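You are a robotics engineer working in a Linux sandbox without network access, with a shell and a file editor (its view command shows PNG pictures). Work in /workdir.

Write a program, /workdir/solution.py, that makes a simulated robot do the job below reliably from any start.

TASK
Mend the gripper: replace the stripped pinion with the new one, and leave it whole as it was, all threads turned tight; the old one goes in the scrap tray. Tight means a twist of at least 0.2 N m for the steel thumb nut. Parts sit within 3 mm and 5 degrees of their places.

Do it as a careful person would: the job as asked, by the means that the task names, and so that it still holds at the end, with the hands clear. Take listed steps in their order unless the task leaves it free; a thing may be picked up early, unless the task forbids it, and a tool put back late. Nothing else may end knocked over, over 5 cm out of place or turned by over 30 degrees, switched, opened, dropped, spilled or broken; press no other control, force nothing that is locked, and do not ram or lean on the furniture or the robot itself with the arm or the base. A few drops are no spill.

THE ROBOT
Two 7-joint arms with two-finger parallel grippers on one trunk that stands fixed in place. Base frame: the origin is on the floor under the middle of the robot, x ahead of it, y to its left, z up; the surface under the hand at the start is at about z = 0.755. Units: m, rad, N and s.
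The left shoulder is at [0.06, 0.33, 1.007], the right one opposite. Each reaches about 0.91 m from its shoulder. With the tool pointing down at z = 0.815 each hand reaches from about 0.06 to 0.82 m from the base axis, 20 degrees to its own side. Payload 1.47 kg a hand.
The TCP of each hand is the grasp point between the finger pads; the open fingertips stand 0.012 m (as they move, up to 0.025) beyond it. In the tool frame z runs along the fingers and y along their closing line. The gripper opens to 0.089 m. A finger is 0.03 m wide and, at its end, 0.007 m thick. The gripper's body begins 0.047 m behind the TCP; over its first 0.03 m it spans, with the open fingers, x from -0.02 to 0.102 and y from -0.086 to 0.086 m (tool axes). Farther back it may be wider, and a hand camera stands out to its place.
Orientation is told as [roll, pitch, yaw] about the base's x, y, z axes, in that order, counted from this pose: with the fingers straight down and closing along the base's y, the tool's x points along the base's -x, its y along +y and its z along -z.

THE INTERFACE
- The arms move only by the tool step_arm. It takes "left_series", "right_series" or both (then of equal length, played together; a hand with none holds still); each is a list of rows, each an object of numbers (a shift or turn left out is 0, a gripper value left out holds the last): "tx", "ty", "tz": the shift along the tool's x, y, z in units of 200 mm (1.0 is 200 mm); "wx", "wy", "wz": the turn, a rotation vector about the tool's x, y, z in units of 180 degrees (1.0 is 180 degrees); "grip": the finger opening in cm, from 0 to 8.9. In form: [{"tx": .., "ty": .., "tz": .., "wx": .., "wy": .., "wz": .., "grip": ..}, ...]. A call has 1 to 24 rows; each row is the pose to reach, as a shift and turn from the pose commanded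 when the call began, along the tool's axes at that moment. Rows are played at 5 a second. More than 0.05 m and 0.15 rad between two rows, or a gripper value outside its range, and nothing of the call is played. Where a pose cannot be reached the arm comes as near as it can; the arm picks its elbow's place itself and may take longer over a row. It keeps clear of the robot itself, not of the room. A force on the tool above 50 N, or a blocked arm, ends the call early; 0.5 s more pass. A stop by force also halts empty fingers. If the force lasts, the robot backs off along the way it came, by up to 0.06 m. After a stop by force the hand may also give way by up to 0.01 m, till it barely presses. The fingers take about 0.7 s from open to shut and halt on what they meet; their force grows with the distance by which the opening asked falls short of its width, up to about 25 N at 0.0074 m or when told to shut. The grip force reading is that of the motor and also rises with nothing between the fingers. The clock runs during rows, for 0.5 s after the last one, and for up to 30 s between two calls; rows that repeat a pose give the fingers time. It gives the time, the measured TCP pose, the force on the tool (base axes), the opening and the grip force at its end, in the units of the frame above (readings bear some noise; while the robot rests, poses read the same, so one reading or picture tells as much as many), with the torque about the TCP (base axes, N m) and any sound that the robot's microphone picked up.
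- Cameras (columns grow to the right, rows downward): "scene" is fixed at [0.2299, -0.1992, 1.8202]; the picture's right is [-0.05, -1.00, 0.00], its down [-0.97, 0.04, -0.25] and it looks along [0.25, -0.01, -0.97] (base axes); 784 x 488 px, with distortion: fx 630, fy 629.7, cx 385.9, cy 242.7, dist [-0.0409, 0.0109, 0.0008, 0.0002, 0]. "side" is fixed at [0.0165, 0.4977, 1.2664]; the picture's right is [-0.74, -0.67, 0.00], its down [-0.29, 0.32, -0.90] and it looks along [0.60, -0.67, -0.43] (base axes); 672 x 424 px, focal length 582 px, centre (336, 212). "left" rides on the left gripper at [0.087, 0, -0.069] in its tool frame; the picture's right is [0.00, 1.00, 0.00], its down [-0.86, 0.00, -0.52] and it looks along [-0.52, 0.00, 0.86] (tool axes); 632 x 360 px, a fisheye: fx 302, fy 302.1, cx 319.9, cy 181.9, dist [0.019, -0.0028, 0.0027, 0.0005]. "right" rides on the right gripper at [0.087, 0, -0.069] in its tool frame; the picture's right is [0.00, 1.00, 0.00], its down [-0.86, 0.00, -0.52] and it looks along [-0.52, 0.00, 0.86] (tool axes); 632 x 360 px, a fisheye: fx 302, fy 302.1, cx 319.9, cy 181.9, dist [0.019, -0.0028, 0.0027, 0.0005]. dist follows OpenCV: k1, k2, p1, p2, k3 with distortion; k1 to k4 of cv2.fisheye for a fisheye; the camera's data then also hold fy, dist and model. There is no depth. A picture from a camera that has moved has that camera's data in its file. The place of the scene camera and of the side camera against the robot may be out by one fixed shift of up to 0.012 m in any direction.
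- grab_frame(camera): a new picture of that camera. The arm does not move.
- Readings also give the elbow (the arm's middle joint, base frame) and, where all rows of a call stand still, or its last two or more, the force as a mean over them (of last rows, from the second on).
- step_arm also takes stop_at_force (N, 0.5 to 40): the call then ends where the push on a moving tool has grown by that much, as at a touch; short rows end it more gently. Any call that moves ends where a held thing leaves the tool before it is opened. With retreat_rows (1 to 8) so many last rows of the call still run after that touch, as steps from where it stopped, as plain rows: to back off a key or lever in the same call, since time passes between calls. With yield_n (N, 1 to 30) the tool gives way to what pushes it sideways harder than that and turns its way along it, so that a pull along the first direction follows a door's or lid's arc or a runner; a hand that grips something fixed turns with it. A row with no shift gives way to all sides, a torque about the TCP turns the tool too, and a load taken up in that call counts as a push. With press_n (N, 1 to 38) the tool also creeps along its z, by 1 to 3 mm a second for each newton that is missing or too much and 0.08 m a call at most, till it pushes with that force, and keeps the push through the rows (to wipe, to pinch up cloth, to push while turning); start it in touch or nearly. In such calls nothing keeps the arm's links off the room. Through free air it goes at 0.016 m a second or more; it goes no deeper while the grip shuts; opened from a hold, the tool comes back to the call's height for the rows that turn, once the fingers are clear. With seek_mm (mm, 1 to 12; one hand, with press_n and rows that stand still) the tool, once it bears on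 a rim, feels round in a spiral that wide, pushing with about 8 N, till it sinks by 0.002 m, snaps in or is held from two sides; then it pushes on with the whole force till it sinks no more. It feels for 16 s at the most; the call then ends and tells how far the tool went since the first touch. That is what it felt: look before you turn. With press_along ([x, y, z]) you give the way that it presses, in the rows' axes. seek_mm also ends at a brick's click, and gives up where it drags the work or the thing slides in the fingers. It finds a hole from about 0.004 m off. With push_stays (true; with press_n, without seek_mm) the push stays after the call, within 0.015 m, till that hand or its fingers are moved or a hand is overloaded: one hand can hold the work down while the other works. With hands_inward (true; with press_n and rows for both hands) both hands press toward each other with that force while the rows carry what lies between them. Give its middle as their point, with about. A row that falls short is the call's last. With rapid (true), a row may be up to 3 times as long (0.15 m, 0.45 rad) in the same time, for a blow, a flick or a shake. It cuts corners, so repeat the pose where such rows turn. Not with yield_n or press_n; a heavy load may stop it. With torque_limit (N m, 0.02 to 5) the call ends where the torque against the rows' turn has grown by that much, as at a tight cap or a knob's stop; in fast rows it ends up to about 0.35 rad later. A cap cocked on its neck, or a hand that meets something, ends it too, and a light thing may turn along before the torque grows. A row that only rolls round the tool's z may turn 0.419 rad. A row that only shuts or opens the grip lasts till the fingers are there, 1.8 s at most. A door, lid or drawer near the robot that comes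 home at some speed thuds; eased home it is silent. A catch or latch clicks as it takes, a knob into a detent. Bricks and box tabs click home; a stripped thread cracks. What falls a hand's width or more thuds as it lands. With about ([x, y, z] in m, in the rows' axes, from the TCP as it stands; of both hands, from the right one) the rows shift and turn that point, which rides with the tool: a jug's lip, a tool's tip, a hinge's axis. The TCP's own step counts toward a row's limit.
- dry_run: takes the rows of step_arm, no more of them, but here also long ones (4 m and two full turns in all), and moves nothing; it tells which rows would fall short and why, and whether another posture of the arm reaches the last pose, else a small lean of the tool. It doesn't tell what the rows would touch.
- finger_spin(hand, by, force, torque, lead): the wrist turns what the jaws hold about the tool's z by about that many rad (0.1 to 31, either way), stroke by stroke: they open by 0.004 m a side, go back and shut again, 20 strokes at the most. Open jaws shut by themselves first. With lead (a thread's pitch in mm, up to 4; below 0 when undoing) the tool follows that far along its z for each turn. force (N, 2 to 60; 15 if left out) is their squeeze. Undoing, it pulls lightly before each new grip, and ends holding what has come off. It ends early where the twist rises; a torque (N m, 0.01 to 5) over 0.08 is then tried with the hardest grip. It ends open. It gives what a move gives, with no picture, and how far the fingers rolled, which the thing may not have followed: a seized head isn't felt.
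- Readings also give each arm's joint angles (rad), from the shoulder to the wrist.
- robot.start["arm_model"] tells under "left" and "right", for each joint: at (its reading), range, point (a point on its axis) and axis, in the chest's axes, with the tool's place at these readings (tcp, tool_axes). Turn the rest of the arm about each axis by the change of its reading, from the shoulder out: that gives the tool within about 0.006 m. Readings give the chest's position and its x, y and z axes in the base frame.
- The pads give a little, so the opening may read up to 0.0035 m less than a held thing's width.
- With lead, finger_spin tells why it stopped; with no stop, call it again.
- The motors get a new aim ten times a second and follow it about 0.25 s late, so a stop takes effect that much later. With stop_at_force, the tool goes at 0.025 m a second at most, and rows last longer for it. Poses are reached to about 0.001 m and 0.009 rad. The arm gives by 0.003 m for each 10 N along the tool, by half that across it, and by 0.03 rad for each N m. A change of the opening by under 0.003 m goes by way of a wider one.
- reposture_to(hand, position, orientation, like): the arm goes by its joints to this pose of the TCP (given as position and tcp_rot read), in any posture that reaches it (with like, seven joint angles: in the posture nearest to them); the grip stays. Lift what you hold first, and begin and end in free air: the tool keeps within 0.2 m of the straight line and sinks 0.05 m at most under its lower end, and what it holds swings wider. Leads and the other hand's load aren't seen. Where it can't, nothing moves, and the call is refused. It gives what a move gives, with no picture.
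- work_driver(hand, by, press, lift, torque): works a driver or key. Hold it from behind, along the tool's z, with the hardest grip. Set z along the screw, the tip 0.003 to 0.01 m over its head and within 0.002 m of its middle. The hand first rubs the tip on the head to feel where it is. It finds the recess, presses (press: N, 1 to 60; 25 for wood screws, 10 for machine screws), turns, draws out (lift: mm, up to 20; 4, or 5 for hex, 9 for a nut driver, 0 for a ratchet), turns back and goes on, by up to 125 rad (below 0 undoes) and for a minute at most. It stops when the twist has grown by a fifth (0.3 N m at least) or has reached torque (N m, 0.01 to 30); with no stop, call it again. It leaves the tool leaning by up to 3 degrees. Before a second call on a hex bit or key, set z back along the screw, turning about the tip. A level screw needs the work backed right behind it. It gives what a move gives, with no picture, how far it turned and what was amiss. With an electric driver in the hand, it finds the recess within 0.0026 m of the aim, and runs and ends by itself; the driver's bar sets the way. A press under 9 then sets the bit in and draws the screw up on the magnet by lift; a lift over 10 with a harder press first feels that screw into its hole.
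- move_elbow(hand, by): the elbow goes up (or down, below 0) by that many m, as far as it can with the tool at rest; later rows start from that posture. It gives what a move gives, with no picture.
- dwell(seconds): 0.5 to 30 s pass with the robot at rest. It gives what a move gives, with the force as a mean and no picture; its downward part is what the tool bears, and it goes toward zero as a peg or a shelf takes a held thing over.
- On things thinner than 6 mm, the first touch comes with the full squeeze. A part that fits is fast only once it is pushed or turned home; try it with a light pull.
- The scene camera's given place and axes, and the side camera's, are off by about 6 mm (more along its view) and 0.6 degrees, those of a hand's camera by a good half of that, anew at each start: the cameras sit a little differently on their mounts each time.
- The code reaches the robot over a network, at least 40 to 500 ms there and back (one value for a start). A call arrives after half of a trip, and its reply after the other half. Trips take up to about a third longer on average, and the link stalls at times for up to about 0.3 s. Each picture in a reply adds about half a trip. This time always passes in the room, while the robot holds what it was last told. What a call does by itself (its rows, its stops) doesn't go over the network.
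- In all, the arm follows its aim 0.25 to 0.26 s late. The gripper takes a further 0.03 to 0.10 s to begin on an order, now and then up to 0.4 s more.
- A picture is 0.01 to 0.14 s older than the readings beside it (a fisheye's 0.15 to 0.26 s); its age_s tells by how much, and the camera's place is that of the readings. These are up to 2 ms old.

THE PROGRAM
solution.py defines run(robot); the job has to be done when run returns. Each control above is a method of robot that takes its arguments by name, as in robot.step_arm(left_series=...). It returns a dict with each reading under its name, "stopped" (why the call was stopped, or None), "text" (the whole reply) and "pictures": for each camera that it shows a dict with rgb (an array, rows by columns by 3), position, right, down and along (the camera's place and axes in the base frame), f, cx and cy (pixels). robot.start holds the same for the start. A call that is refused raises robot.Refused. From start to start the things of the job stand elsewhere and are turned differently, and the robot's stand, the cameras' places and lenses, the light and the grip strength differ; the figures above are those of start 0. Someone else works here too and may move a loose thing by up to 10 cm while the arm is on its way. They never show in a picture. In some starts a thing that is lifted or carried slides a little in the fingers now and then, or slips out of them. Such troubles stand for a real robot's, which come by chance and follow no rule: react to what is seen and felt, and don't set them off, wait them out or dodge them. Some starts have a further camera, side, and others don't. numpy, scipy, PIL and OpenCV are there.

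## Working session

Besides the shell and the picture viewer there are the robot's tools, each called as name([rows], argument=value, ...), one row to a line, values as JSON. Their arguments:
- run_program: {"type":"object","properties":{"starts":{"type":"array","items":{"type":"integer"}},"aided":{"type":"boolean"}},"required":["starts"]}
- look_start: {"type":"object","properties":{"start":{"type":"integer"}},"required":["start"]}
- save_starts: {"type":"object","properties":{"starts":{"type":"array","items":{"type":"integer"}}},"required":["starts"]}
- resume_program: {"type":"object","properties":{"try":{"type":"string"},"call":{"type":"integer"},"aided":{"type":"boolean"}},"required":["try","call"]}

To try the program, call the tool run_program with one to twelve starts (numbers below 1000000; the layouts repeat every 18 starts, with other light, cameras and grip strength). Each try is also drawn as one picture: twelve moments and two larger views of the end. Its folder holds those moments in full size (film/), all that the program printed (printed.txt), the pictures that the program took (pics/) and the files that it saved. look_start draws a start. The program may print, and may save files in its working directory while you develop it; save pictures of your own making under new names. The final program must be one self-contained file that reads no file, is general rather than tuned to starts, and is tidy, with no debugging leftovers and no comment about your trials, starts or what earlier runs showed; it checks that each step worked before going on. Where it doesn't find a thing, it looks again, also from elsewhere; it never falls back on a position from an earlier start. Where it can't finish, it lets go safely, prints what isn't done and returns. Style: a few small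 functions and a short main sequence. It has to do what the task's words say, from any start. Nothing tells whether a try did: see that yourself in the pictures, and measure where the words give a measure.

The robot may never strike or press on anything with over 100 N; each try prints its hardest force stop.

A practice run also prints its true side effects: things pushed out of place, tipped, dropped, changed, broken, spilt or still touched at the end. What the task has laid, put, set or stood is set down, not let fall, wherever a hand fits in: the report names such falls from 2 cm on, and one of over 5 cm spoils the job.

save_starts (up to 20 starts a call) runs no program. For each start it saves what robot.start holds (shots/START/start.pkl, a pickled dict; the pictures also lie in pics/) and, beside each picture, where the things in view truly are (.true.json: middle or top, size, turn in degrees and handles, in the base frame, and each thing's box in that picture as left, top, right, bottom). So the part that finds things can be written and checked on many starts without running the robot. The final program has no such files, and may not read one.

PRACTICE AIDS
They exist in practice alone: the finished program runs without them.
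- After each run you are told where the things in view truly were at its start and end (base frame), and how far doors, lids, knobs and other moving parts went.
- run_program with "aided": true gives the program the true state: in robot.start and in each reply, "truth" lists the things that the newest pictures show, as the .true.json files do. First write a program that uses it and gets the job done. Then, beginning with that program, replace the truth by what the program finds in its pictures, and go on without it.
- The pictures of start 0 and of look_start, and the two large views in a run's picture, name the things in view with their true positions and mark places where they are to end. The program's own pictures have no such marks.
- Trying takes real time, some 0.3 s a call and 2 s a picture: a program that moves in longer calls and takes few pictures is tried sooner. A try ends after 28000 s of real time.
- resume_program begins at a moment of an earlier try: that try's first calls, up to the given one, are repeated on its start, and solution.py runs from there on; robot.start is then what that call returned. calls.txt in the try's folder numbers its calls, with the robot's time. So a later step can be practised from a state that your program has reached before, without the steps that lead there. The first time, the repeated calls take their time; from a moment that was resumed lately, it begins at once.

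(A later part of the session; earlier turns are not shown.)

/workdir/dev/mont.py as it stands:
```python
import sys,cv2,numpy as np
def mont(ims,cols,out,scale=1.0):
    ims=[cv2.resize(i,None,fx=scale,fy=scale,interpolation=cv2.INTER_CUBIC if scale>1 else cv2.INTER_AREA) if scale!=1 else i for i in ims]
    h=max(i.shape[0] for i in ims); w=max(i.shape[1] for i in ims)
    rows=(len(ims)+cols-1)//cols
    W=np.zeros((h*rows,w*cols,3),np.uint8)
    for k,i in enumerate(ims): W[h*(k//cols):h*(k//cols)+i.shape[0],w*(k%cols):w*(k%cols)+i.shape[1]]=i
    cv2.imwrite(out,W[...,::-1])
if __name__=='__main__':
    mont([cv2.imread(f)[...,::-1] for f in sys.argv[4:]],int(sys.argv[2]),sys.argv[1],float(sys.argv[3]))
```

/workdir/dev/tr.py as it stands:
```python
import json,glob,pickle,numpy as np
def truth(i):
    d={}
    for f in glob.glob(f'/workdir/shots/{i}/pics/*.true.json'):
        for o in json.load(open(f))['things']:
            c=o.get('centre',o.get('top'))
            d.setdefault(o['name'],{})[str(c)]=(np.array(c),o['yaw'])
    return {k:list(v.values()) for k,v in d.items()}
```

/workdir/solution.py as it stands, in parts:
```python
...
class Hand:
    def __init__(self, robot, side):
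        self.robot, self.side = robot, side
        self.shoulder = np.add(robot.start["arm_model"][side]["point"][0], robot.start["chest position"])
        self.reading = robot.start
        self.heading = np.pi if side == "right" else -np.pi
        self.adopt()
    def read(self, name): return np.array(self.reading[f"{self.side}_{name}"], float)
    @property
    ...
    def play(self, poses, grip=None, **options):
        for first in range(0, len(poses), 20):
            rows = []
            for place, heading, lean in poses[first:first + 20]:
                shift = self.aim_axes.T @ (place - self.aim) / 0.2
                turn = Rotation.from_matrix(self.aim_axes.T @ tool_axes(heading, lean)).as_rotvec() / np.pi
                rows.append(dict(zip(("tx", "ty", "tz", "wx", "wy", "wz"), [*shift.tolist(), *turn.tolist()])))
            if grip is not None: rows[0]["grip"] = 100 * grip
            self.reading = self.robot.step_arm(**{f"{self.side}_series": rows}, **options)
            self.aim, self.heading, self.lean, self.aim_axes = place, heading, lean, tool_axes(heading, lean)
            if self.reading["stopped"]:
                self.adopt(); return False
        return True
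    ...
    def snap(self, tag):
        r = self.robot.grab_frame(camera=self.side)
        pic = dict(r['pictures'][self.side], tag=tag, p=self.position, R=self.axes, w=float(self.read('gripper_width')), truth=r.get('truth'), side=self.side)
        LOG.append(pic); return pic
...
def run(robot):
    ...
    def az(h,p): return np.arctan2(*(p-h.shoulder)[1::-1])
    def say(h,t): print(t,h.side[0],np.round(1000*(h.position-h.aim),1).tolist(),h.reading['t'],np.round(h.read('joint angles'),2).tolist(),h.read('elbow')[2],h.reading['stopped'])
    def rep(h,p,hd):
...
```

```bash
cd /workdir && python3 -c "
import sys; sys.path.insert(0,'dev')
from tr import truth
import numpy as np, pickle
np.set_printoptions(precision=3,suppress=True)
for i in range(18):
    t=truth(i)
    b=t['bearing bridge'][0][0] if 'bearing bridge' in t else None
    s=pickle.load(open(f'shots/{i}/start.pkl','rb'))
    print(i,'B',b,'pin',t.get('pinion'),'tray',t.get('scrap tray'),'leaf',t.get('gripper leaflet'), list(s['pictures']), np.array(s['left_position']), np.array(s['right_position']))
"; ls view | head -80
```

```text
0 B [ 0.62  -0.12   0.857] pin [(array([ 0.458, -0.209,  0.767]), 110.0)] tray [(array([0.58 , 0.09 , 0.769]), -90.0)] leaf None ['scene', 'right', 'left', 'side'] [0.38  0.094 1.104] [ 0.407 -0.28   1.074]
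1 B [ 0.57  -0.07   0.857] pin [(array([ 0.56 , -0.319,  0.767]), -78.0)] tray [(array([0.546, 0.074, 0.773]), -8.0)] leaf [(array([ 0.731, -0.365,  0.888]), -89.0)] ['scene', 'right', 'left', 'side'] [0.379 0.1   1.083] [ 0.387 -0.253  1.099]
2 B [ 0.62  -0.02   0.857] pin [(array([ 0.506, -0.244,  0.767]), 65.0)] tray None leaf None ['scene', 'right', 'left', 'side'] [0.354 0.167 1.137] [ 0.365 -0.141  1.141]
3 B [0.52  0.08  0.857] pin [(array([ 0.477, -0.061,  0.767]), -10.0)] tray [(array([0.48 , 0.29 , 0.769]), -90.0)] leaf [(array([ 0.658, -0.223,  0.888]), -87.0)] ['scene', 'right', 'left', 'side'] [0.392 0.246 1.115] [ 0.38  -0.095  1.069]
4 B [ 0.57  -0.07   0.857] pin [(array([ 0.464, -0.298,  0.767]), 81.0)] tray [(array([0.53 , 0.14 , 0.769]), -90.0)] leaf None ['scene', 'right', 'left', 'side'] [0.382 0.088 1.124] [ 0.355 -0.165  1.127]
5 B [0.42  0.23  0.857] pin [(array([0.51 , 0.238, 0.771]), -94.0)] tray [(array([0.38 , 0.44 , 0.769]), -90.0)] leaf [(array([ 0.501, -0.081,  0.888]), -87.0)] ['scene', 'right', 'left', 'side'] [0.365 0.548 1.091] [0.384 0.077 1.064]
6 B [ 0.52  -0.02   0.857] pin [(array([ 0.419, -0.191,  0.767]), 96.0)] tray [(array([0.48 , 0.19 , 0.769]), -90.0)] leaf [(array([ 0.628, -0.323,  0.888]), -95.0)] ['scene', 'right', 'left', 'side'] [0.367 0.137 1.154] [ 0.361 -0.152  1.151]
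7 B [ 0.47  -0.07   0.857] pin [(array([ 0.369, -0.2  ,  0.767]), 51.0)] tray [(array([0.43 , 0.14 , 0.769]), -90.0)] leaf [(array([ 0.605, -0.383,  0.888]), -93.0)] ['scene', 'right', 'left', 'side'] [0.379 0.098 1.091] [ 0.354 -0.168  1.12 ]
8 B [0.62  0.03  0.857] pin [(array([ 0.539, -0.131,  0.767]), -76.0)] tray [(array([0.58 , 0.24 , 0.769]), -90.0)] leaf None ['scene', 'right', 'left', 'side'] [0.423 0.188 1.076] [ 0.371 -0.124  1.159]
9 B [ 0.57  -0.02   0.857] pin [(array([ 0.47 , -0.107,  0.767]), -68.0)] tray [(array([0.53 , 0.19 , 0.769]), -90.0)] leaf None ['scene', 'right', 'left', 'side'] [0.355 0.165 1.119] [ 0.345 -0.185  1.139]
10 B [0.62  0.03  0.857] pin [(array([ 0.445, -0.241,  0.767]), -167.0)] tray [(array([0.604, 0.167, 0.773]), -11.0)] leaf None ['scene', 'right', 'left', 'side'] [0.413 0.208 1.085] [ 0.374 -0.117  1.165]
11 B [ 0.57  -0.12   0.857] pin [(array([ 0.479, -0.259,  0.767]), 112.0)] tray [(array([0.53 , 0.09 , 0.769]), -90.0)] leaf [(array([ 0.668, -0.421,  0.888]), -89.0)] ['scene', 'right', 'left', 'side'] [0.384 0.079 1.079] [ 0.37  -0.278  1.079]
12 B [ 0.57  -0.07   0.857] pin [(array([ 0.503, -0.347,  0.767]), -11.0)] tray [(array([0.53 , 0.14 , 0.769]), -90.0)] leaf [(array([ 0.703, -0.386,  0.888]), -91.0)] ['scene', 'right', 'left', 'side'] [0.385 0.075 1.136] [ 0.385 -0.256  1.106]
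13 B [ 0.62  -0.12   0.857] pin [(array([ 0.514, -0.265,  0.767]), 176.0)] tray [(array([0.58 , 0.09 , 0.769]), -90.0)] leaf None ['scene', 'right', 'left', 'side'] [0.381 0.089 1.108] [ 0.43  -0.246  1.089]
14 B [ 0.47  -0.07   0.857] pin [(array([ 0.365, -0.259,  0.767]), -143.0)] tray [(array([0.47 , 0.073, 0.769]), 178.0)] leaf [(array([ 0.571, -0.381,  0.888]), -92.0)] ['scene', 'right', 'left', 'side'] [0.386 0.064 1.14 ] [ 0.412 -0.211  1.067]
15 B [0.52  0.08  0.857] pin [(array([ 0.419, -0.088,  0.767]), -120.0)] tray [(array([0.48 , 0.29 , 0.769]), -90.0)] leaf [(array([ 0.669, -0.225,  0.888]), -90.0)] ['scene', 'right', 'left', 'side'] [0.402 0.231 1.079] [ 0.458 -0.07   1.163]
16 B [0.52  0.03  0.857] pin [(array([ 0.503, -0.114,  0.767]), -97.0)] tray [(array([0.48 , 0.24 , 0.769]), -90.0)] leaf [(array([ 0.669, -0.275,  0.888]), -90.0)] ['scene', 'right', 'left', 'side'] [0.361 0.151 1.098] [ 0.424 -0.185  1.085]
17 B [ 0.62  -0.07   0.857] pin [(array([ 0.478, -0.314,  0.767]), -96.0)] tray [(array([0.58 , 0.14 , 0.769]), -90.0)] leaf None ['scene', 'right', 'left', 'side'] [0.366 0.139 1.14 ] [ 0.415 -0.204  1.061]
a.png
b.png
scene0.png
scene1.png
```

```bash
cd /workdir && python3 -c "
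import sys; sys.path.insert(0,'dev')
import pickle, numpy as np
from mont import mont
L=pickle.load(open('runs/012_start0/log.pkl','rb'))
print([(l['tag'],np.round(l['p'],3).tolist()) for l in L])
mont([l['rgb'] for l in L[:9]],3,'view/a.png',0.85)
L=pickle.load(open('runs/008_start4/log.pkl','rb'))
print([(l['tag'],np.round(l['p'],3).tolist()) for l in L])
mont([l['rgb'] for l in L[:12]],3,'view/b.png',0.85)
"
```

```text
[('survey', [0.45, -0.12, 1.041]), ('survey', [0.449, -0.32, 1.039]), ('cal', [0.62, -0.12, 1.0]), ('cal', [0.62, -0.121, 0.93]), ('cal', [0.64, -0.1, 0.939]), ('cal', [0.62, -0.121, 0.94]), ('cal', [0.62, -0.091, 0.95]), ('pinhigh', [0.459, -0.21, 1.0]), ('pin', [0.458, -0.21, 0.92]), ('pin', [0.458, -0.208, 0.84])]
[('put', [0.441, 0.021, 0.832]), ('put', [0.439, 0.07, 0.834]), ('bridge above', [0.57, -0.07, 0.92]), ('bridge held', [0.57, -0.069, 0.876]), ('bridge up', [0.57, -0.069, 0.916]), ('put', [0.432, 0.007, 0.945]), ('sleeve above', [0.569, -0.07, 0.91]), ('sleeve held', [0.57, -0.07, 0.866]), ('sleeve up', [0.57, -0.069, 0.907]), ('put', [0.421, -0.171, 0.833]), ('pinion above', [0.57, -0.07, 0.9]), ('pinion above', [0.63, -0.07, 0.9])]
```

View /workdir/view/a.png

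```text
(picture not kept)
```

View /workdir/view/b.png

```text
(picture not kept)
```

```bash
cd /workdir
cat > dev/m.py <<'EOF'
import cv2
import numpy as np
from scipy.spatial.transform import Rotation

UP = np.array([0.0, 0.0, 1.0])
WRIST_RANGE = np.radians(158)


class Trouble(Exception):
    """A step that did not work."""


def wrap(angle):
    return (angle + np.pi) % (2 * np.pi) - np.pi


def tool_axes(heading, lean=0.0):
    """Axes of a tool that points down, with its camera towards `heading`."""
    return Rotation.from_euler("ZXY", [heading, np.pi, lean]).as_matrix()


class Hand:
    """One arm. Its poses are a place, a heading and a lean."""

    def __init__(self, robot, side):
        self.robot, self.side = robot, side
        self.sign = 1 if side == "left" else -1
        self.shoulder = np.add(robot.start["arm_model"][side]["point"][0], robot.start["chest position"])
        self.adopt(robot.start)

    def read(self, name):
        return np.array(self.reading[f"{self.side}_{name}"], float)

    @property
    def position(self):
        return self.read("position")

    @property
    def axes(self):
        return Rotation.from_euler("xyz", self.read("tcp_rot")).as_matrix() @ tool_axes(np.pi)

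    @property
    def width(self):
        return float(self.read("gripper_width"))

    def azimuth(self, place):
        return np.arctan2(place[1] - self.shoulder[1], place[0] - self.shoulder[0])

    def distance(self, place):
        return np.linalg.norm(np.asarray(place)[..., :2] - self.shoulder[:2], axis=-1)

    def adopt(self, reading):
        """Take the measured pose as the one that the next rows count from."""
        self.reading = reading
        self.aim, self.aim_axes = self.position, self.axes
        rough = self.azimuth(self.aim) + self.sign * self.read("joint angles")[6]
        self.heading = rough + wrap(np.arctan2(self.aim_axes[0, 1], -self.aim_axes[1, 1]) - rough)
        self.lean = np.arctan2(self.aim_axes[2, 0], -self.aim_axes[2, 2])

    def play(self, poses, grip=None, **options):
        """Go through the poses; tells whether nothing stopped the hand."""
        for first in range(0, len(poses), 22):
            rows = []
            for pose in poses[first:first + 22]:
                shift = self.aim_axes.T @ (pose[:3] - self.aim) / 0.2
                turn = Rotation.from_matrix(self.aim_axes.T @ tool_axes(*pose[3:])).as_rotvec() / np.pi
                rows.append(dict(zip(("tx", "ty", "tz", "wx", "wy", "wz"), [*shift.tolist(), *turn.tolist()])))
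            if grip is not None:
                rows[0]["grip"] = 100 * grip
            self.reading = self.robot.step_arm(**{f"{self.side}_series": rows}, **options)
            if self.reading["stopped"] or "press_n" in options:
                self.adopt(self.reading)
                return not self.reading["stopped"]
            self.aim, self.heading, self.lean, self.aim_axes = pose[:3], pose[3], pose[4], tool_axes(*pose[3:])
        return True

    def line(self, place, heading=None, lean=0.0, stride=0.04):
        start = np.r_[self.aim, self.heading, self.lean]
        end = np.r_[place, self.heading if heading is None else heading, lean]
        count = 1 + int(max(np.linalg.norm((end - start)[:3]) / stride, np.linalg.norm((end - start)[3:]) / 0.14))
        return [*np.linspace(start, end, count + 1)[1:], end]

    def move(self, place, heading=None, lean=0.0, grip=None):
        if not self.play(self.line(place, heading, lean), grip):
            raise Trouble(f"the {self.side} hand was stopped: {self.reading['stopped']}")
        if np.linalg.norm(self.position - place) > 0.008:
            self.adopt(self.reading)
            raise Trouble(f"the {self.side} hand fell short")

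    def settle(self, place, heading=None, lean=0.0, grip=None):
        """Move, and take out the play of the joints."""
        self.move(place, heading, lean, grip)
        for _ in range(3):
            error = place - self.position
            if np.linalg.norm(error * [1, 1, 0.5]) < 0.0004:
                break
            self.move(self.aim + error, lean=lean)

    def feel(self, height, force=5, stride=0.004):
        """Go straight up or down to a height; tells whether something was met on the way."""
        place = self.aim + (height - self.position[2]) * UP
        return not self.play(self.line(place, lean=self.lean, stride=stride), stop_at_force=force)

    def grip(self, opening):
        self.reading = self.robot.step_arm(**{f"{self.side}_series": [{"grip": 100 * opening}]})

    def roll(self, angle, grip, rise=0.0, stride=0.39, **options):
        """Set the grip, then turn the heading by an angle; tells whether nothing stopped the hand."""
        count = 1 + int(abs(angle) / stride)
        rows = [{"grip": 100 * grip}] + [{"wz": -angle * k / count / np.pi, "tz": -rise * k / count / 0.2} for k in range(1, count + 1)]
        self.reading = self.robot.step_arm(**{f"{self.side}_series": rows}, **options)
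        if self.reading["stopped"]:
            self.adopt(self.reading)
            return False
        self.aim, self.heading = self.aim + rise * UP, self.heading + angle
        self.aim_axes = self.aim_axes @ Rotation.from_euler("z", -angle).as_matrix()
        return True

    def swing(self, place, heading):
        """Go by the joints, through free air, to a posture with the elbow up."""
        azimuth = self.azimuth(place)
        like = [-self.sign * azimuth, 0.3, 0, 1.6, 0, 1.3, self.sign * (heading - azimuth)]
        self.adopt(self.robot.reposture_to(hand=self.side, position=[float(v) for v in place],
                                           orientation=[0, 0, float(wrap(heading - np.pi))], like=[float(v) for v in like]))
EOF
cat > dev/t1.py <<'EOF'
def run(robot):
    T=robot.start['truth']
    B=np.array([o for o in T if o['name']=='bearing bridge'][0]['centre'])
    hands={s:Hand(robot,s) for s in ('left','right')}
    h=min(hands.values(),key=lambda h:h.distance(B)); o=[x for x in hands.values() if x is not h][0]
    def nut(): return [(round(o['centre'][2],4),o['yaw']) for o in h.reading['truth'] if o['name']=='steel thumb nut' and o['centre'][1]>B[1]]
    def say(t): print(t,'hd',round(np.degrees(h.heading),1),'M',h.read('moment').tolist(),'w',h.width,'gf',h.read('gripper_force'),nut(),str(h.reading['stopped'])[:60])
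    o.swing(np.array([0.3,o.sign*0.55,1.15]),o.sign*1.5)
    N=np.array([B[0],B[1]+0.052,0.89])
    h.swing(N+[-0.12,0,0.12],np.radians(60))
    h.move(N+[0,0,0.05],grip=0.036); robot.grab_frame(camera=h.side)
    h.settle(N); say('at')
    h.grip(0); say('grip')
    for k in range(6):
        h.roll(0.04,0,stride=0.02); say('undo')
    h.roll(0.6,0); say('undo')
    h.roll(-1.5,0,stride=0.2,torque_limit=0.12); say('seat')
    h.grip(0.036); h.settle(N,np.radians(100)); h.grip(0); say('regrip')
    for k in range(10):
        h.roll(-0.04,0,stride=0.02); say('tight')
        if abs(h.read('moment')[2])>0.42: break
    h.grip(0.036); h.settle(N,np.radians(100)); h.grip(0); say('regrip')
    h.roll(-0.4,0,stride=0.02,torque_limit=0.3); say('limit'); print(h.reading['text'][-300:])
    h.grip(0.036); h.move(N+[0,0,0.08])
EOF
cat dev/m.py dev/t1.py > solution.py
```

```text
(no output)
```

run_program(starts=[0,3,7,26], aided=true)

```text
start 0: the program ran to its end; ended at 61 s after 36 calls; force stops 0; side effects: none; picture: runs/014_start0/film.png
truly, at the start (base frame, m): pinion middle [0.458, -0.209, 0.767], turned 110.0 degrees; bronze sleeve middle [0.62, -0.12, 0.845], turned -90.0 degrees; bearing bridge middle [0.62, -0.12, 0.857], turned -90.0 degrees; steel thumb nut middle [0.62, -0.068, 0.869], turned -90.0 degrees; steel thumb nut middle [0.62, -0.172, 0.869], turned -90.0 degrees; stripped pinion middle [0.62, -0.12, 0.827], turned -90.0 degrees; scrap top [0.58, 0.09, 0.759], turned -90.0 degrees; scrap tray middle [0.58, 0.09, 0.769], turned -90.0 degrees
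truly, at the end (base frame, m): pinion middle [0.458, -0.209, 0.767], turned 110.0 degrees; bronze sleeve middle [0.62, -0.12, 0.845], turned -90.0 degrees; bearing bridge middle [0.62, -0.12, 0.857], turned -90.0 degrees; steel thumb nut middle [0.62, -0.068, 0.869], turned -109.0 degrees; steel thumb nut middle [0.62, -0.172, 0.869], turned -90.0 degrees; stripped pinion middle [0.62, -0.12, 0.827], turned -90.0 degrees; scrap top [0.58, 0.09, 0.759], turned -90.0 degrees; scrap tray middle [0.58, 0.09, 0.769], turned -90.0 degrees; gripper leaflet middle [0.766, -0.435, 0.888], turned -93.0 degrees; milk jug middle [0.985, 0.12, 0.79], turned 100.0 degrees
at hd 59.7 M [-0.01, -0.01, 0.02] w 0.0361 gf 0.0 [(0.869, -90.0)] None
grip hd 59.7 M [-0.02, 0.02, 0.01] w 0.0259 gf 24.6 [(0.869, -90.0)] None
undo hd 62.0 M [0.02, 0.02, -0.06] w 0.0259 gf 24.8 [(0.869, -88.0)] None
undo hd 64.3 M [-0.03, 0.0, -0.08] w 0.0259 gf 25.0 [(0.869, -86.0)] None
undo hd 66.6 M [0.04, 0.02, -0.08] w 0.0259 gf 24.4 [(0.869, -83.0)] None
undo hd 68.8 M [-0.02, 0.01, 0.0] w 0.0259 gf 24.7 [(0.869, -81.0)] None
undo hd 71.1 M [-0.01, 0.02, -0.07] w 0.0259 gf 24.9 [(0.869, -79.0)] None
undo hd 73.4 M [-0.01, 0.01, -0.04] w 0.0259 gf 25.0 [(0.869, -76.0)] None
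undo hd 107.8 M [0.0, -0.03, -0.04] w 0.0259 gf 24.3 [(0.869, -42.0)] None
seat hd 53.4 M [-0.03, 0.0, -0.08] w 0.0254 gf 24.6 [(0.869, -90.0)] stopped in row 8 (right hand): the torque grew by the amount
regrip hd 100.0 M [-0.08, -0.02, 0.02] w 0.0258 gf 25.1 [(0.869, -90.0)] None
tight hd 97.7 M [-0.01, 0.09, 0.09] w 0.0258 gf 24.4 [(0.869, -92.0)] None
tight hd 95.4 M [0.01, 0.05, 0.13] w 0.0258 gf 25.2 [(0.869, -94.0)] None
tight hd 93.1 M [-0.01, 0.09, 0.08] w 0.0258 gf 24.7 [(0.869, -97.0)] None
tight hd 90.8 M [0.01, 0.06, 0.18] w 0.0258 gf 24.6 [(0.869, -99.0)] None
tight hd 88.5 M [0.08, 0.08, 0.14] w 0.0258 gf 24.9 [(0.869, -101.0)] None
tight hd 86.2 M [-0.04, -0.04, 0.23] w 0.0258 gf 24.6 [(0.869, -103.0)] None
tight hd 84.0 M [-0.01, -0.02, 0.26] w 0.0258 gf 25.0 [(0.869, -106.0)] None
tight hd 81.7 M [0.0, -0.04, 0.3] w 0.0258 gf 24.6 [(0.869, -108.0)] None
tight hd 79.4 M [0.0, -0.05, 0.25] w 0.0258 gf 24.6 [(0.869, -108.0)] None
tight hd 77.1 M [0.06, 0.07, 0.19] w 0.0258 gf 25.0 [(0.869, -108.0)] None
regrip hd 100.0 M [-0.08, 0.03, 0.01] w 0.0261 gf 24.4 [(0.869, -108.0)] None
limit hd 83.0 M [-0.02, 0.04, -0.08] w 0.0253 gf 24.9 [(0.869, -109.0)] stopped in row 18 (right hand): the torque grew by the amoun
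, -0.2605, 1.2245]
right joints allow a turn about the tool's z of: [4.363, -2.269]
chest position: [-0.0001, 0.0001, 1.007]
chest axes: [[1.0, 0.0, 0.0], [0.0, 1.0, 0.0], [0.0, 0.0, 1.0]]
stopped in row 18 (right hand): the torque grew by the amount asked; the commanded pose is now the measured one

start 3: the program ran to its end; ended at 78 s after 42 calls; force stops 0; side effects: none; picture: runs/014_start3/film.png
truly, at the start (base frame, m): pinion middle [0.477, -0.061, 0.767], turned -10.0 degrees; bronze sleeve middle [0.52, 0.08, 0.845], turned -90.0 degrees; bearing bridge middle [0.52, 0.08, 0.857], turned -90.0 degrees; steel thumb nut middle [0.52, 0.132, 0.869], turned -90.0 degrees; steel thumb nut middle [0.52, 0.028, 0.869], turned -90.0 degrees; stripped pinion middle [0.52, 0.08, 0.827], turned -90.0 degrees; scrap top [0.48, 0.29, 0.759], turned -90.0 degrees; scrap tray middle [0.48, 0.29, 0.769], turned -90.0 degrees; gripper leaflet middle [0.658, -0.223, 0.888], turned -87.0 degrees
truly, at the end (base frame, m): pinion middle [0.477, -0.061, 0.767], turned -10.0 degrees; bronze sleeve middle [0.52, 0.08, 0.845], turned -90.0 degrees; bearing bridge middle [0.52, 0.08, 0.857], turned -90.0 degrees; steel thumb nut middle [0.52, 0.132, 0.869], turned -112.0 degrees; steel thumb nut middle [0.52, 0.028, 0.869], turned -90.0 degrees; stripped pinion middle [0.52, 0.08, 0.827], turned -90.0 degrees; scrap top [0.48, 0.29, 0.759], turned -90.0 degrees; scrap tray middle [0.48, 0.29, 0.769], turned -90.0 degrees; gripper leaflet middle [0.658, -0.223, 0.888], turned -87.0 degrees; milk jug middle [0.885, 0.32, 0.79], turned 100.0 degrees
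at hd 59.8 M [0.03, -0.01, -0.02] w 0.0363 gf 0.0 [(0.869, -90.0)] None
grip hd 59.8 M [-0.05, -0.07, -0.03] w 0.0259 gf 27.9 [(0.869, -90.0)] None
undo hd 62.1 M [0.03, 0.04, -0.09] w 0.0259 gf 28.2 [(0.869, -88.0)] None
undo hd 64.4 M [0.03, 0.09, -0.05] w 0.0259 gf 27.7 [(0.869, -86.0)] None
undo hd 66.7 M [0.06, 0.03, -0.06] w 0.0259 gf 28.1 [(0.869, -84.0)] None
undo hd 69.0 M [0.03, 0.03, -0.03] w 0.0259 gf 27.9 [(0.869, -81.0)] None
undo hd 71.3 M [-0.02, -0.01, -0.03] w 0.0259 gf 27.5 [(0.869, -79.0)] None
undo hd 73.5 M [0.01, 0.07, -0.04] w 0.0259 gf 27.8 [(0.869, -77.0)] None
undo hd 107.9 M [-0.02, -0.19, 0.01] w 0.0259 gf 27.1 [(0.869, -42.0)] None
seat hd 57.5 M [-0.01, 0.03, -0.05] w 0.0259 gf 27.9 [(0.869, -93.0)] stopped in row 7 (left hand): the torque grew by the amount 
regrip hd 100.0 M [-0.05, 0.01, 0.05] w 0.0253 gf 28.2 [(0.869, -93.0)] None
tight hd 97.7 M [-0.01, -0.03, 0.08] w 0.0253 gf 27.7 [(0.869, -95.0)] None
tight hd 95.4 M [0.0, 0.03, 0.13] w 0.0253 gf 28.0 [(0.869, -97.0)] None
tight hd 93.1 M [0.01, -0.06, 0.16] w 0.0253 gf 27.5 [(0.869, -99.0)] None
tight hd 90.8 M [-0.01, 0.04, 0.13] w 0.0253 gf 27.8 [(0.869, -102.0)] None
tight hd 88.5 M [0.01, -0.01, 0.22] w 0.0253 gf 28.2 [(0.869, -104.0)] None
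tight hd 86.2 M [0.08, 0.06, 0.25] w 0.0253 gf 27.9 [(0.869, -106.0)] None
tight hd 84.0 M [-0.07, -0.06, 0.25] w 0.0253 gf 27.9 [(0.869, -108.0)] None
tight hd 81.7 M [0.01, 0.04, 0.26] w 0.0253 gf 27.2 [(0.869, -110.0)] None
tight hd 79.4 M [-0.05, -0.06, 0.33] w 0.0259 gf 28.0 [(0.869, -111.0)] None
tight hd 77.1 M [-0.03, -0.01, 0.31] w 0.0259 gf 27.6 [(0.869, -111.0)] None
regrip hd 100.0 M [0.01, -0.03, -0.02] w 0.026 gf 27.3 [(0.869, -111.0)] None
limit hd 80.9 M [-0.04, -0.06, -0.03] w 0.0251 gf 27.5 [(0.869, -112.0)] stopped in row 20 (left hand): the torque grew by the amount
55, -0.2715, 1.2915]
left joints allow a turn about the tool's z of: [5.585, -1.222]
chest position: [0.0001, -0.0001, 1.007]
chest axes: [[1.0, 0.0, 0.0], [0.0, 1.0, 0.0], [0.0, 0.0, 1.0]]
stopped in row 20 (left hand): the torque grew by the amount asked; the commanded pose is now the measured one

start 7: the program ran to its end; ended at 56 s after 35 calls; force stops 0; side effects: none; picture: runs/014_start7/film.png
truly, at the start (base frame, m): pinion middle [0.369, -0.2, 0.767], turned 51.0 degrees; bearing bridge middle [0.47, -0.07, 0.857], turned -90.0 degrees; steel thumb nut middle [0.47, -0.018, 0.869], turned -90.0 degrees; steel thumb nut middle [0.47, -0.122, 0.869], turned -90.0 degrees; stripped pinion middle [0.47, -0.07, 0.827], turned -90.0 degrees; scrap top [0.43, 0.14, 0.759], turned -90.0 degrees; scrap tray middle [0.43, 0.14, 0.769], turned -90.0 degrees; gripper leaflet middle [0.605, -0.383, 0.888], turned -93.0 degrees
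truly, at the end (base frame, m): pinion middle [0.369, -0.2, 0.767], turned 51.0 degrees; bearing bridge middle [0.47, -0.07, 0.857], turned -90.0 degrees; steel thumb nut middle [0.47, -0.018, 0.869], turned -111.0 degrees; steel thumb nut middle [0.47, -0.122, 0.869], turned -90.0 degrees; stripped pinion middle [0.47, -0.07, 0.827], turned -90.0 degrees; scrap top [0.43, 0.14, 0.759], turned -90.0 degrees; scrap tray middle [0.43, 0.14, 0.769], turned -90.0 degrees; gripper leaflet middle [0.605, -0.383, 0.888], turned -93.0 degrees; milk jug middle [0.835, 0.17, 0.79], turned 100.0 degrees
at hd 60.1 M [-0.03, -0.01, 0.0] w 0.0358 gf 0.0 [(0.869, -90.0)] None
grip hd 60.1 M [0.01, 0.01, 0.02] w 0.0261 gf 27.4 [(0.869, -90.0)] None
undo hd 62.4 M [0.0, -0.03, -0.06] w 0.0261 gf 28.1 [(0.869, -88.0)] None
undo hd 64.7 M [0.04, 0.03, -0.07] w 0.0261 gf 28.2 [(0.869, -86.0)] None
undo hd 67.0 M [0.04, -0.01, -0.03] w 0.0261 gf 27.5 [(0.869, -83.0)] None
undo hd 69.2 M [0.01, 0.01, -0.04] w 0.0261 gf 28.2 [(0.869, -81.0)] None
undo hd 71.5 M [0.01, -0.02, -0.05] w 0.0261 gf 27.8 [(0.869, -79.0)] None
undo hd 73.8 M [0.01, 0.01, -0.02] w 0.0261 gf 27.7 [(0.869, -76.0)] None
undo hd 108.2 M [-0.05, 0.12, 0.03] w 0.0261 gf 27.5 [(0.869, -42.0)] None
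seat hd 52.8 M [-0.04, -0.02, -0.03] w 0.0254 gf 27.6 [(0.869, -91.0)] stopped in row 8 (right hand): the torque grew by the amount
regrip hd 100.0 M [-0.01, 0.02, -0.01] w 0.0256 gf 28.2 [(0.869, -91.0)] None
tight hd 97.7 M [0.02, 0.0, 0.06] w 0.0256 gf 27.7 [(0.869, -93.0)] None
tight hd 95.4 M [0.0, 0.02, 0.07] w 0.0256 gf 28.0 [(0.869, -95.0)] None
tight hd 93.1 M [-0.01, 0.02, 0.16] w 0.0256 gf 28.1 [(0.869, -97.0)] None
tight hd 90.8 M [-0.03, 0.02, 0.15] w 0.0256 gf 27.8 [(0.869, -100.0)] None
tight hd 88.5 M [-0.04, -0.02, 0.24] w 0.0256 gf 27.9 [(0.869, -102.0)] None
tight hd 86.2 M [0.04, 0.04, 0.12] w 0.0256 gf 27.8 [(0.869, -104.0)] None
tight hd 84.0 M [0.04, 0.08, 0.22] w 0.0256 gf 27.3 [(0.869, -106.0)] None
tight hd 81.7 M [-0.07, -0.12, 0.27] w 0.0256 gf 27.8 [(0.869, -108.0)] None
tight hd 79.4 M [0.02, 0.03, 0.27] w 0.0256 gf 28.0 [(0.869, -110.0)] None
tight hd 77.1 M [0.05, 0.0, 0.21] w 0.0256 gf 27.8 [(0.869, -110.0)] None
regrip hd 100.0 M [0.05, -0.03, 0.05] w 0.0262 gf 27.4 [(0.869, -110.0)] None
limit hd 81.4 M [-0.05, 0.0, -0.01] w 0.0255 gf 27.1 [(0.869, -111.0)] stopped in row 20 (right hand): the torque grew by the amoun
1572, -0.2583, 1.28]
right joints allow a turn about the tool's z of: [4.538, -2.269]
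chest position: [0.0, -0.0001, 1.0069]
chest axes: [[1.0, 0.0, 0.0], [0.0, 1.0, 0.0], [0.0, 0.0, 1.0]]
stopped in row 20 (right hand): the torque grew by the amount asked; the commanded pose is now the measured one

start 26: the program ran to its end; ended at 74 s after 38 calls; force stops 0; side effects: none; picture: runs/014_start26/film.png
truly, at the start (base frame, m): pinion middle [0.539, -0.131, 0.767], turned -76.0 degrees; bronze sleeve middle [0.62, 0.03, 0.845], turned -90.0 degrees; bearing bridge middle [0.62, 0.03, 0.857], turned -90.0 degrees; steel thumb nut middle [0.62, 0.082, 0.869], turned -90.0 degrees; steel thumb nut middle [0.62, -0.022, 0.869], turned -90.0 degrees; stripped pinion middle [0.62, 0.03, 0.827], turned -90.0 degrees; scrap top [0.58, 0.24, 0.759], turned -90.0 degrees; scrap tray middle [0.58, 0.24, 0.769], turned -90.0 degrees
truly, at the end (base frame, m): pinion middle [0.539, -0.131, 0.767], turned -76.0 degrees; bronze sleeve middle [0.62, 0.03, 0.845], turned -90.0 degrees; bearing bridge middle [0.62, 0.03, 0.857], turned -90.0 degrees; steel thumb nut middle [0.62, 0.082, 0.869], turned -112.0 degrees; steel thumb nut middle [0.62, -0.022, 0.869], turned -90.0 degrees; stripped pinion middle [0.62, 0.03, 0.827], turned -90.0 degrees; scrap top [0.58, 0.24, 0.759], turned -90.0 degrees; scrap tray middle [0.58, 0.24, 0.769], turned -90.0 degrees; gripper leaflet middle [0.741, -0.276, 0.888], turned -87.0 degrees; milk jug middle [0.985, 0.27, 0.79], turned 100.0 degrees
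at hd 59.8 M [-0.01, -0.02, 0.0] w 0.0363 gf 0.1 [(0.869, -90.0)] None
grip hd 59.8 M [0.0, -0.02, -0.01] w 0.0264 gf 28.2 [(0.869, -90.0)] None
undo hd 62.1 M [0.04, 0.07, -0.07] w 0.0264 gf 27.8 [(0.869, -88.0)] None
undo hd 64.4 M [0.02, 0.0, -0.06] w 0.0264 gf 27.8 [(0.869, -86.0)] None
undo hd 66.7 M [0.02, -0.02, -0.1] w 0.0264 gf 27.6 [(0.869, -83.0)] None
undo hd 69.0 M [0.04, 0.07, -0.06] w 0.0264 gf 27.6 [(0.869, -81.0)] None
undo hd 71.3 M [0.01, -0.04, -0.03] w 0.0264 gf 27.9 [(0.869, -79.0)] None
undo hd 73.5 M [0.01, 0.02, -0.02] w 0.0264 gf 27.4 [(0.869, -76.0)] None
undo hd 107.9 M [0.02, 0.03, -0.02] w 0.0264 gf 28.1 [(0.869, -42.0)] None
seat hd 56.8 M [-0.01, -0.01, -0.09] w 0.0264 gf 28.7 [(0.869, -93.0)] stopped in row 7 (left hand): the torque grew by the amount 
regrip hd 100.0 M [0.0, -0.01, 0.02] w 0.0252 gf 28.1 [(0.869, -93.0)] None
tight hd 97.7 M [0.02, 0.03, 0.15] w 0.0252 gf 27.5 [(0.869, -95.0)] None
tight hd 95.4 M [0.02, -0.03, 0.09] w 0.0252 gf 28.4 [(0.869, -97.0)] None
tight hd 93.1 M [-0.07, -0.06, 0.2] w 0.0252 gf 27.8 [(0.869, -100.0)] None
tight hd 90.8 M [-0.05, 0.01, 0.2] w 0.0252 gf 27.5 [(0.869, -102.0)] None
tight hd 88.5 M [0.06, 0.1, 0.21] w 0.0252 gf 27.7 [(0.869, -104.0)] None
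tight hd 86.2 M [-0.06, -0.07, 0.27] w 0.0252 gf 28.2 [(0.869, -106.0)] None
tight hd 84.0 M [-0.03, -0.13, 0.26] w 0.0252 gf 27.9 [(0.869, -108.0)] None
tight hd 81.7 M [0.06, 0.1, 0.26] w 0.0252 gf 27.2 [(0.869, -109.0)] None
tight hd 79.4 M [0.0, 0.05, 0.37] w 0.0256 gf 27.6 [(0.869, -111.0)] None
tight hd 77.1 M [0.01, -0.03, 0.28] w 0.0256 gf 27.4 [(0.869, -111.0)] None
regrip hd 100.0 M [-0.08, 0.16, 0.03] w 0.026 gf 28.3 [(0.869, -111.0)] None
limit hd 80.2 M [0.03, 0.09, -0.08] w 0.0255 gf 27.1 [(0.869, -112.0)] stopped in row 21 (left hand): the torque grew by the amount
074, -0.2722, 1.2921]
left joints allow a turn about the tool's z of: [5.236, -1.396]
chest position: [-0.0001, -0.0, 1.0071]
chest axes: [[1.0, 0.0, 0.0], [0.0, 1.0, 0.0], [0.0, 0.0, 1.0]]
stopped in row 21 (left hand): the torque grew by the amount asked; the commanded pose is now the measured one
```

```bash
cd /workdir
cat > dev/t2.py <<'EOF'
def run(robot):
    T=robot.start['truth']
    B=np.array([o for o in T if o['name']=='bearing bridge'][0]['centre'])
    hands={s:Hand(robot,s) for s in ('left','right')}
    h=min(hands.values(),key=lambda h:h.distance(B)); o=[x for x in hands.values() if x is not h][0]
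    def nut(): return [o['yaw'] for o in h.reading['truth'] if o['name']=='steel thumb nut' and o['centre'][1]>B[1]]
    def say(t): print(t,'hd',round(np.degrees(h.heading),1),'M',h.read('moment')[2],'gf',h.read('gripper_force'),nut(),str(h.reading['stopped'])[:60])
    o.swing(np.array([0.3,o.sign*0.55,1.15]),o.sign*1.5)
    N=np.array([B[0],B[1]+0.052,0.889])
    h.swing(N+[-0.12,0,0.12],np.radians(110))
    h.move(N+[0,0,0.05],grip=0.036); robot.grab_frame(camera=h.side)
    h.settle(N)
    h.roll(-0.6,0,stride=0.04); say('tight')
    M=[]
    for k in range(6):
        h.roll(-0.03,0); M.append(h.read('moment')[2])
    say('slip'); print(np.mean(M),np.std(M))
    h.grip(0.036); h.settle(N,np.radians(100)); h.roll(-0.6,0,stride=0.04); say('again')
    h.grip(0.036); h.settle(N,np.radians(100))
    r=robot.finger_spin(hand=h.side,by=1.0,force=60,torque=0.45,lead=1); h.adopt(r); say('spin'); print(r['text'][-330:])
    h.grip(0.036); h.move(N+[0,0,0.08])
EOF
cat dev/m.py dev/t2.py > solution.py
```

```text
(no output)
```

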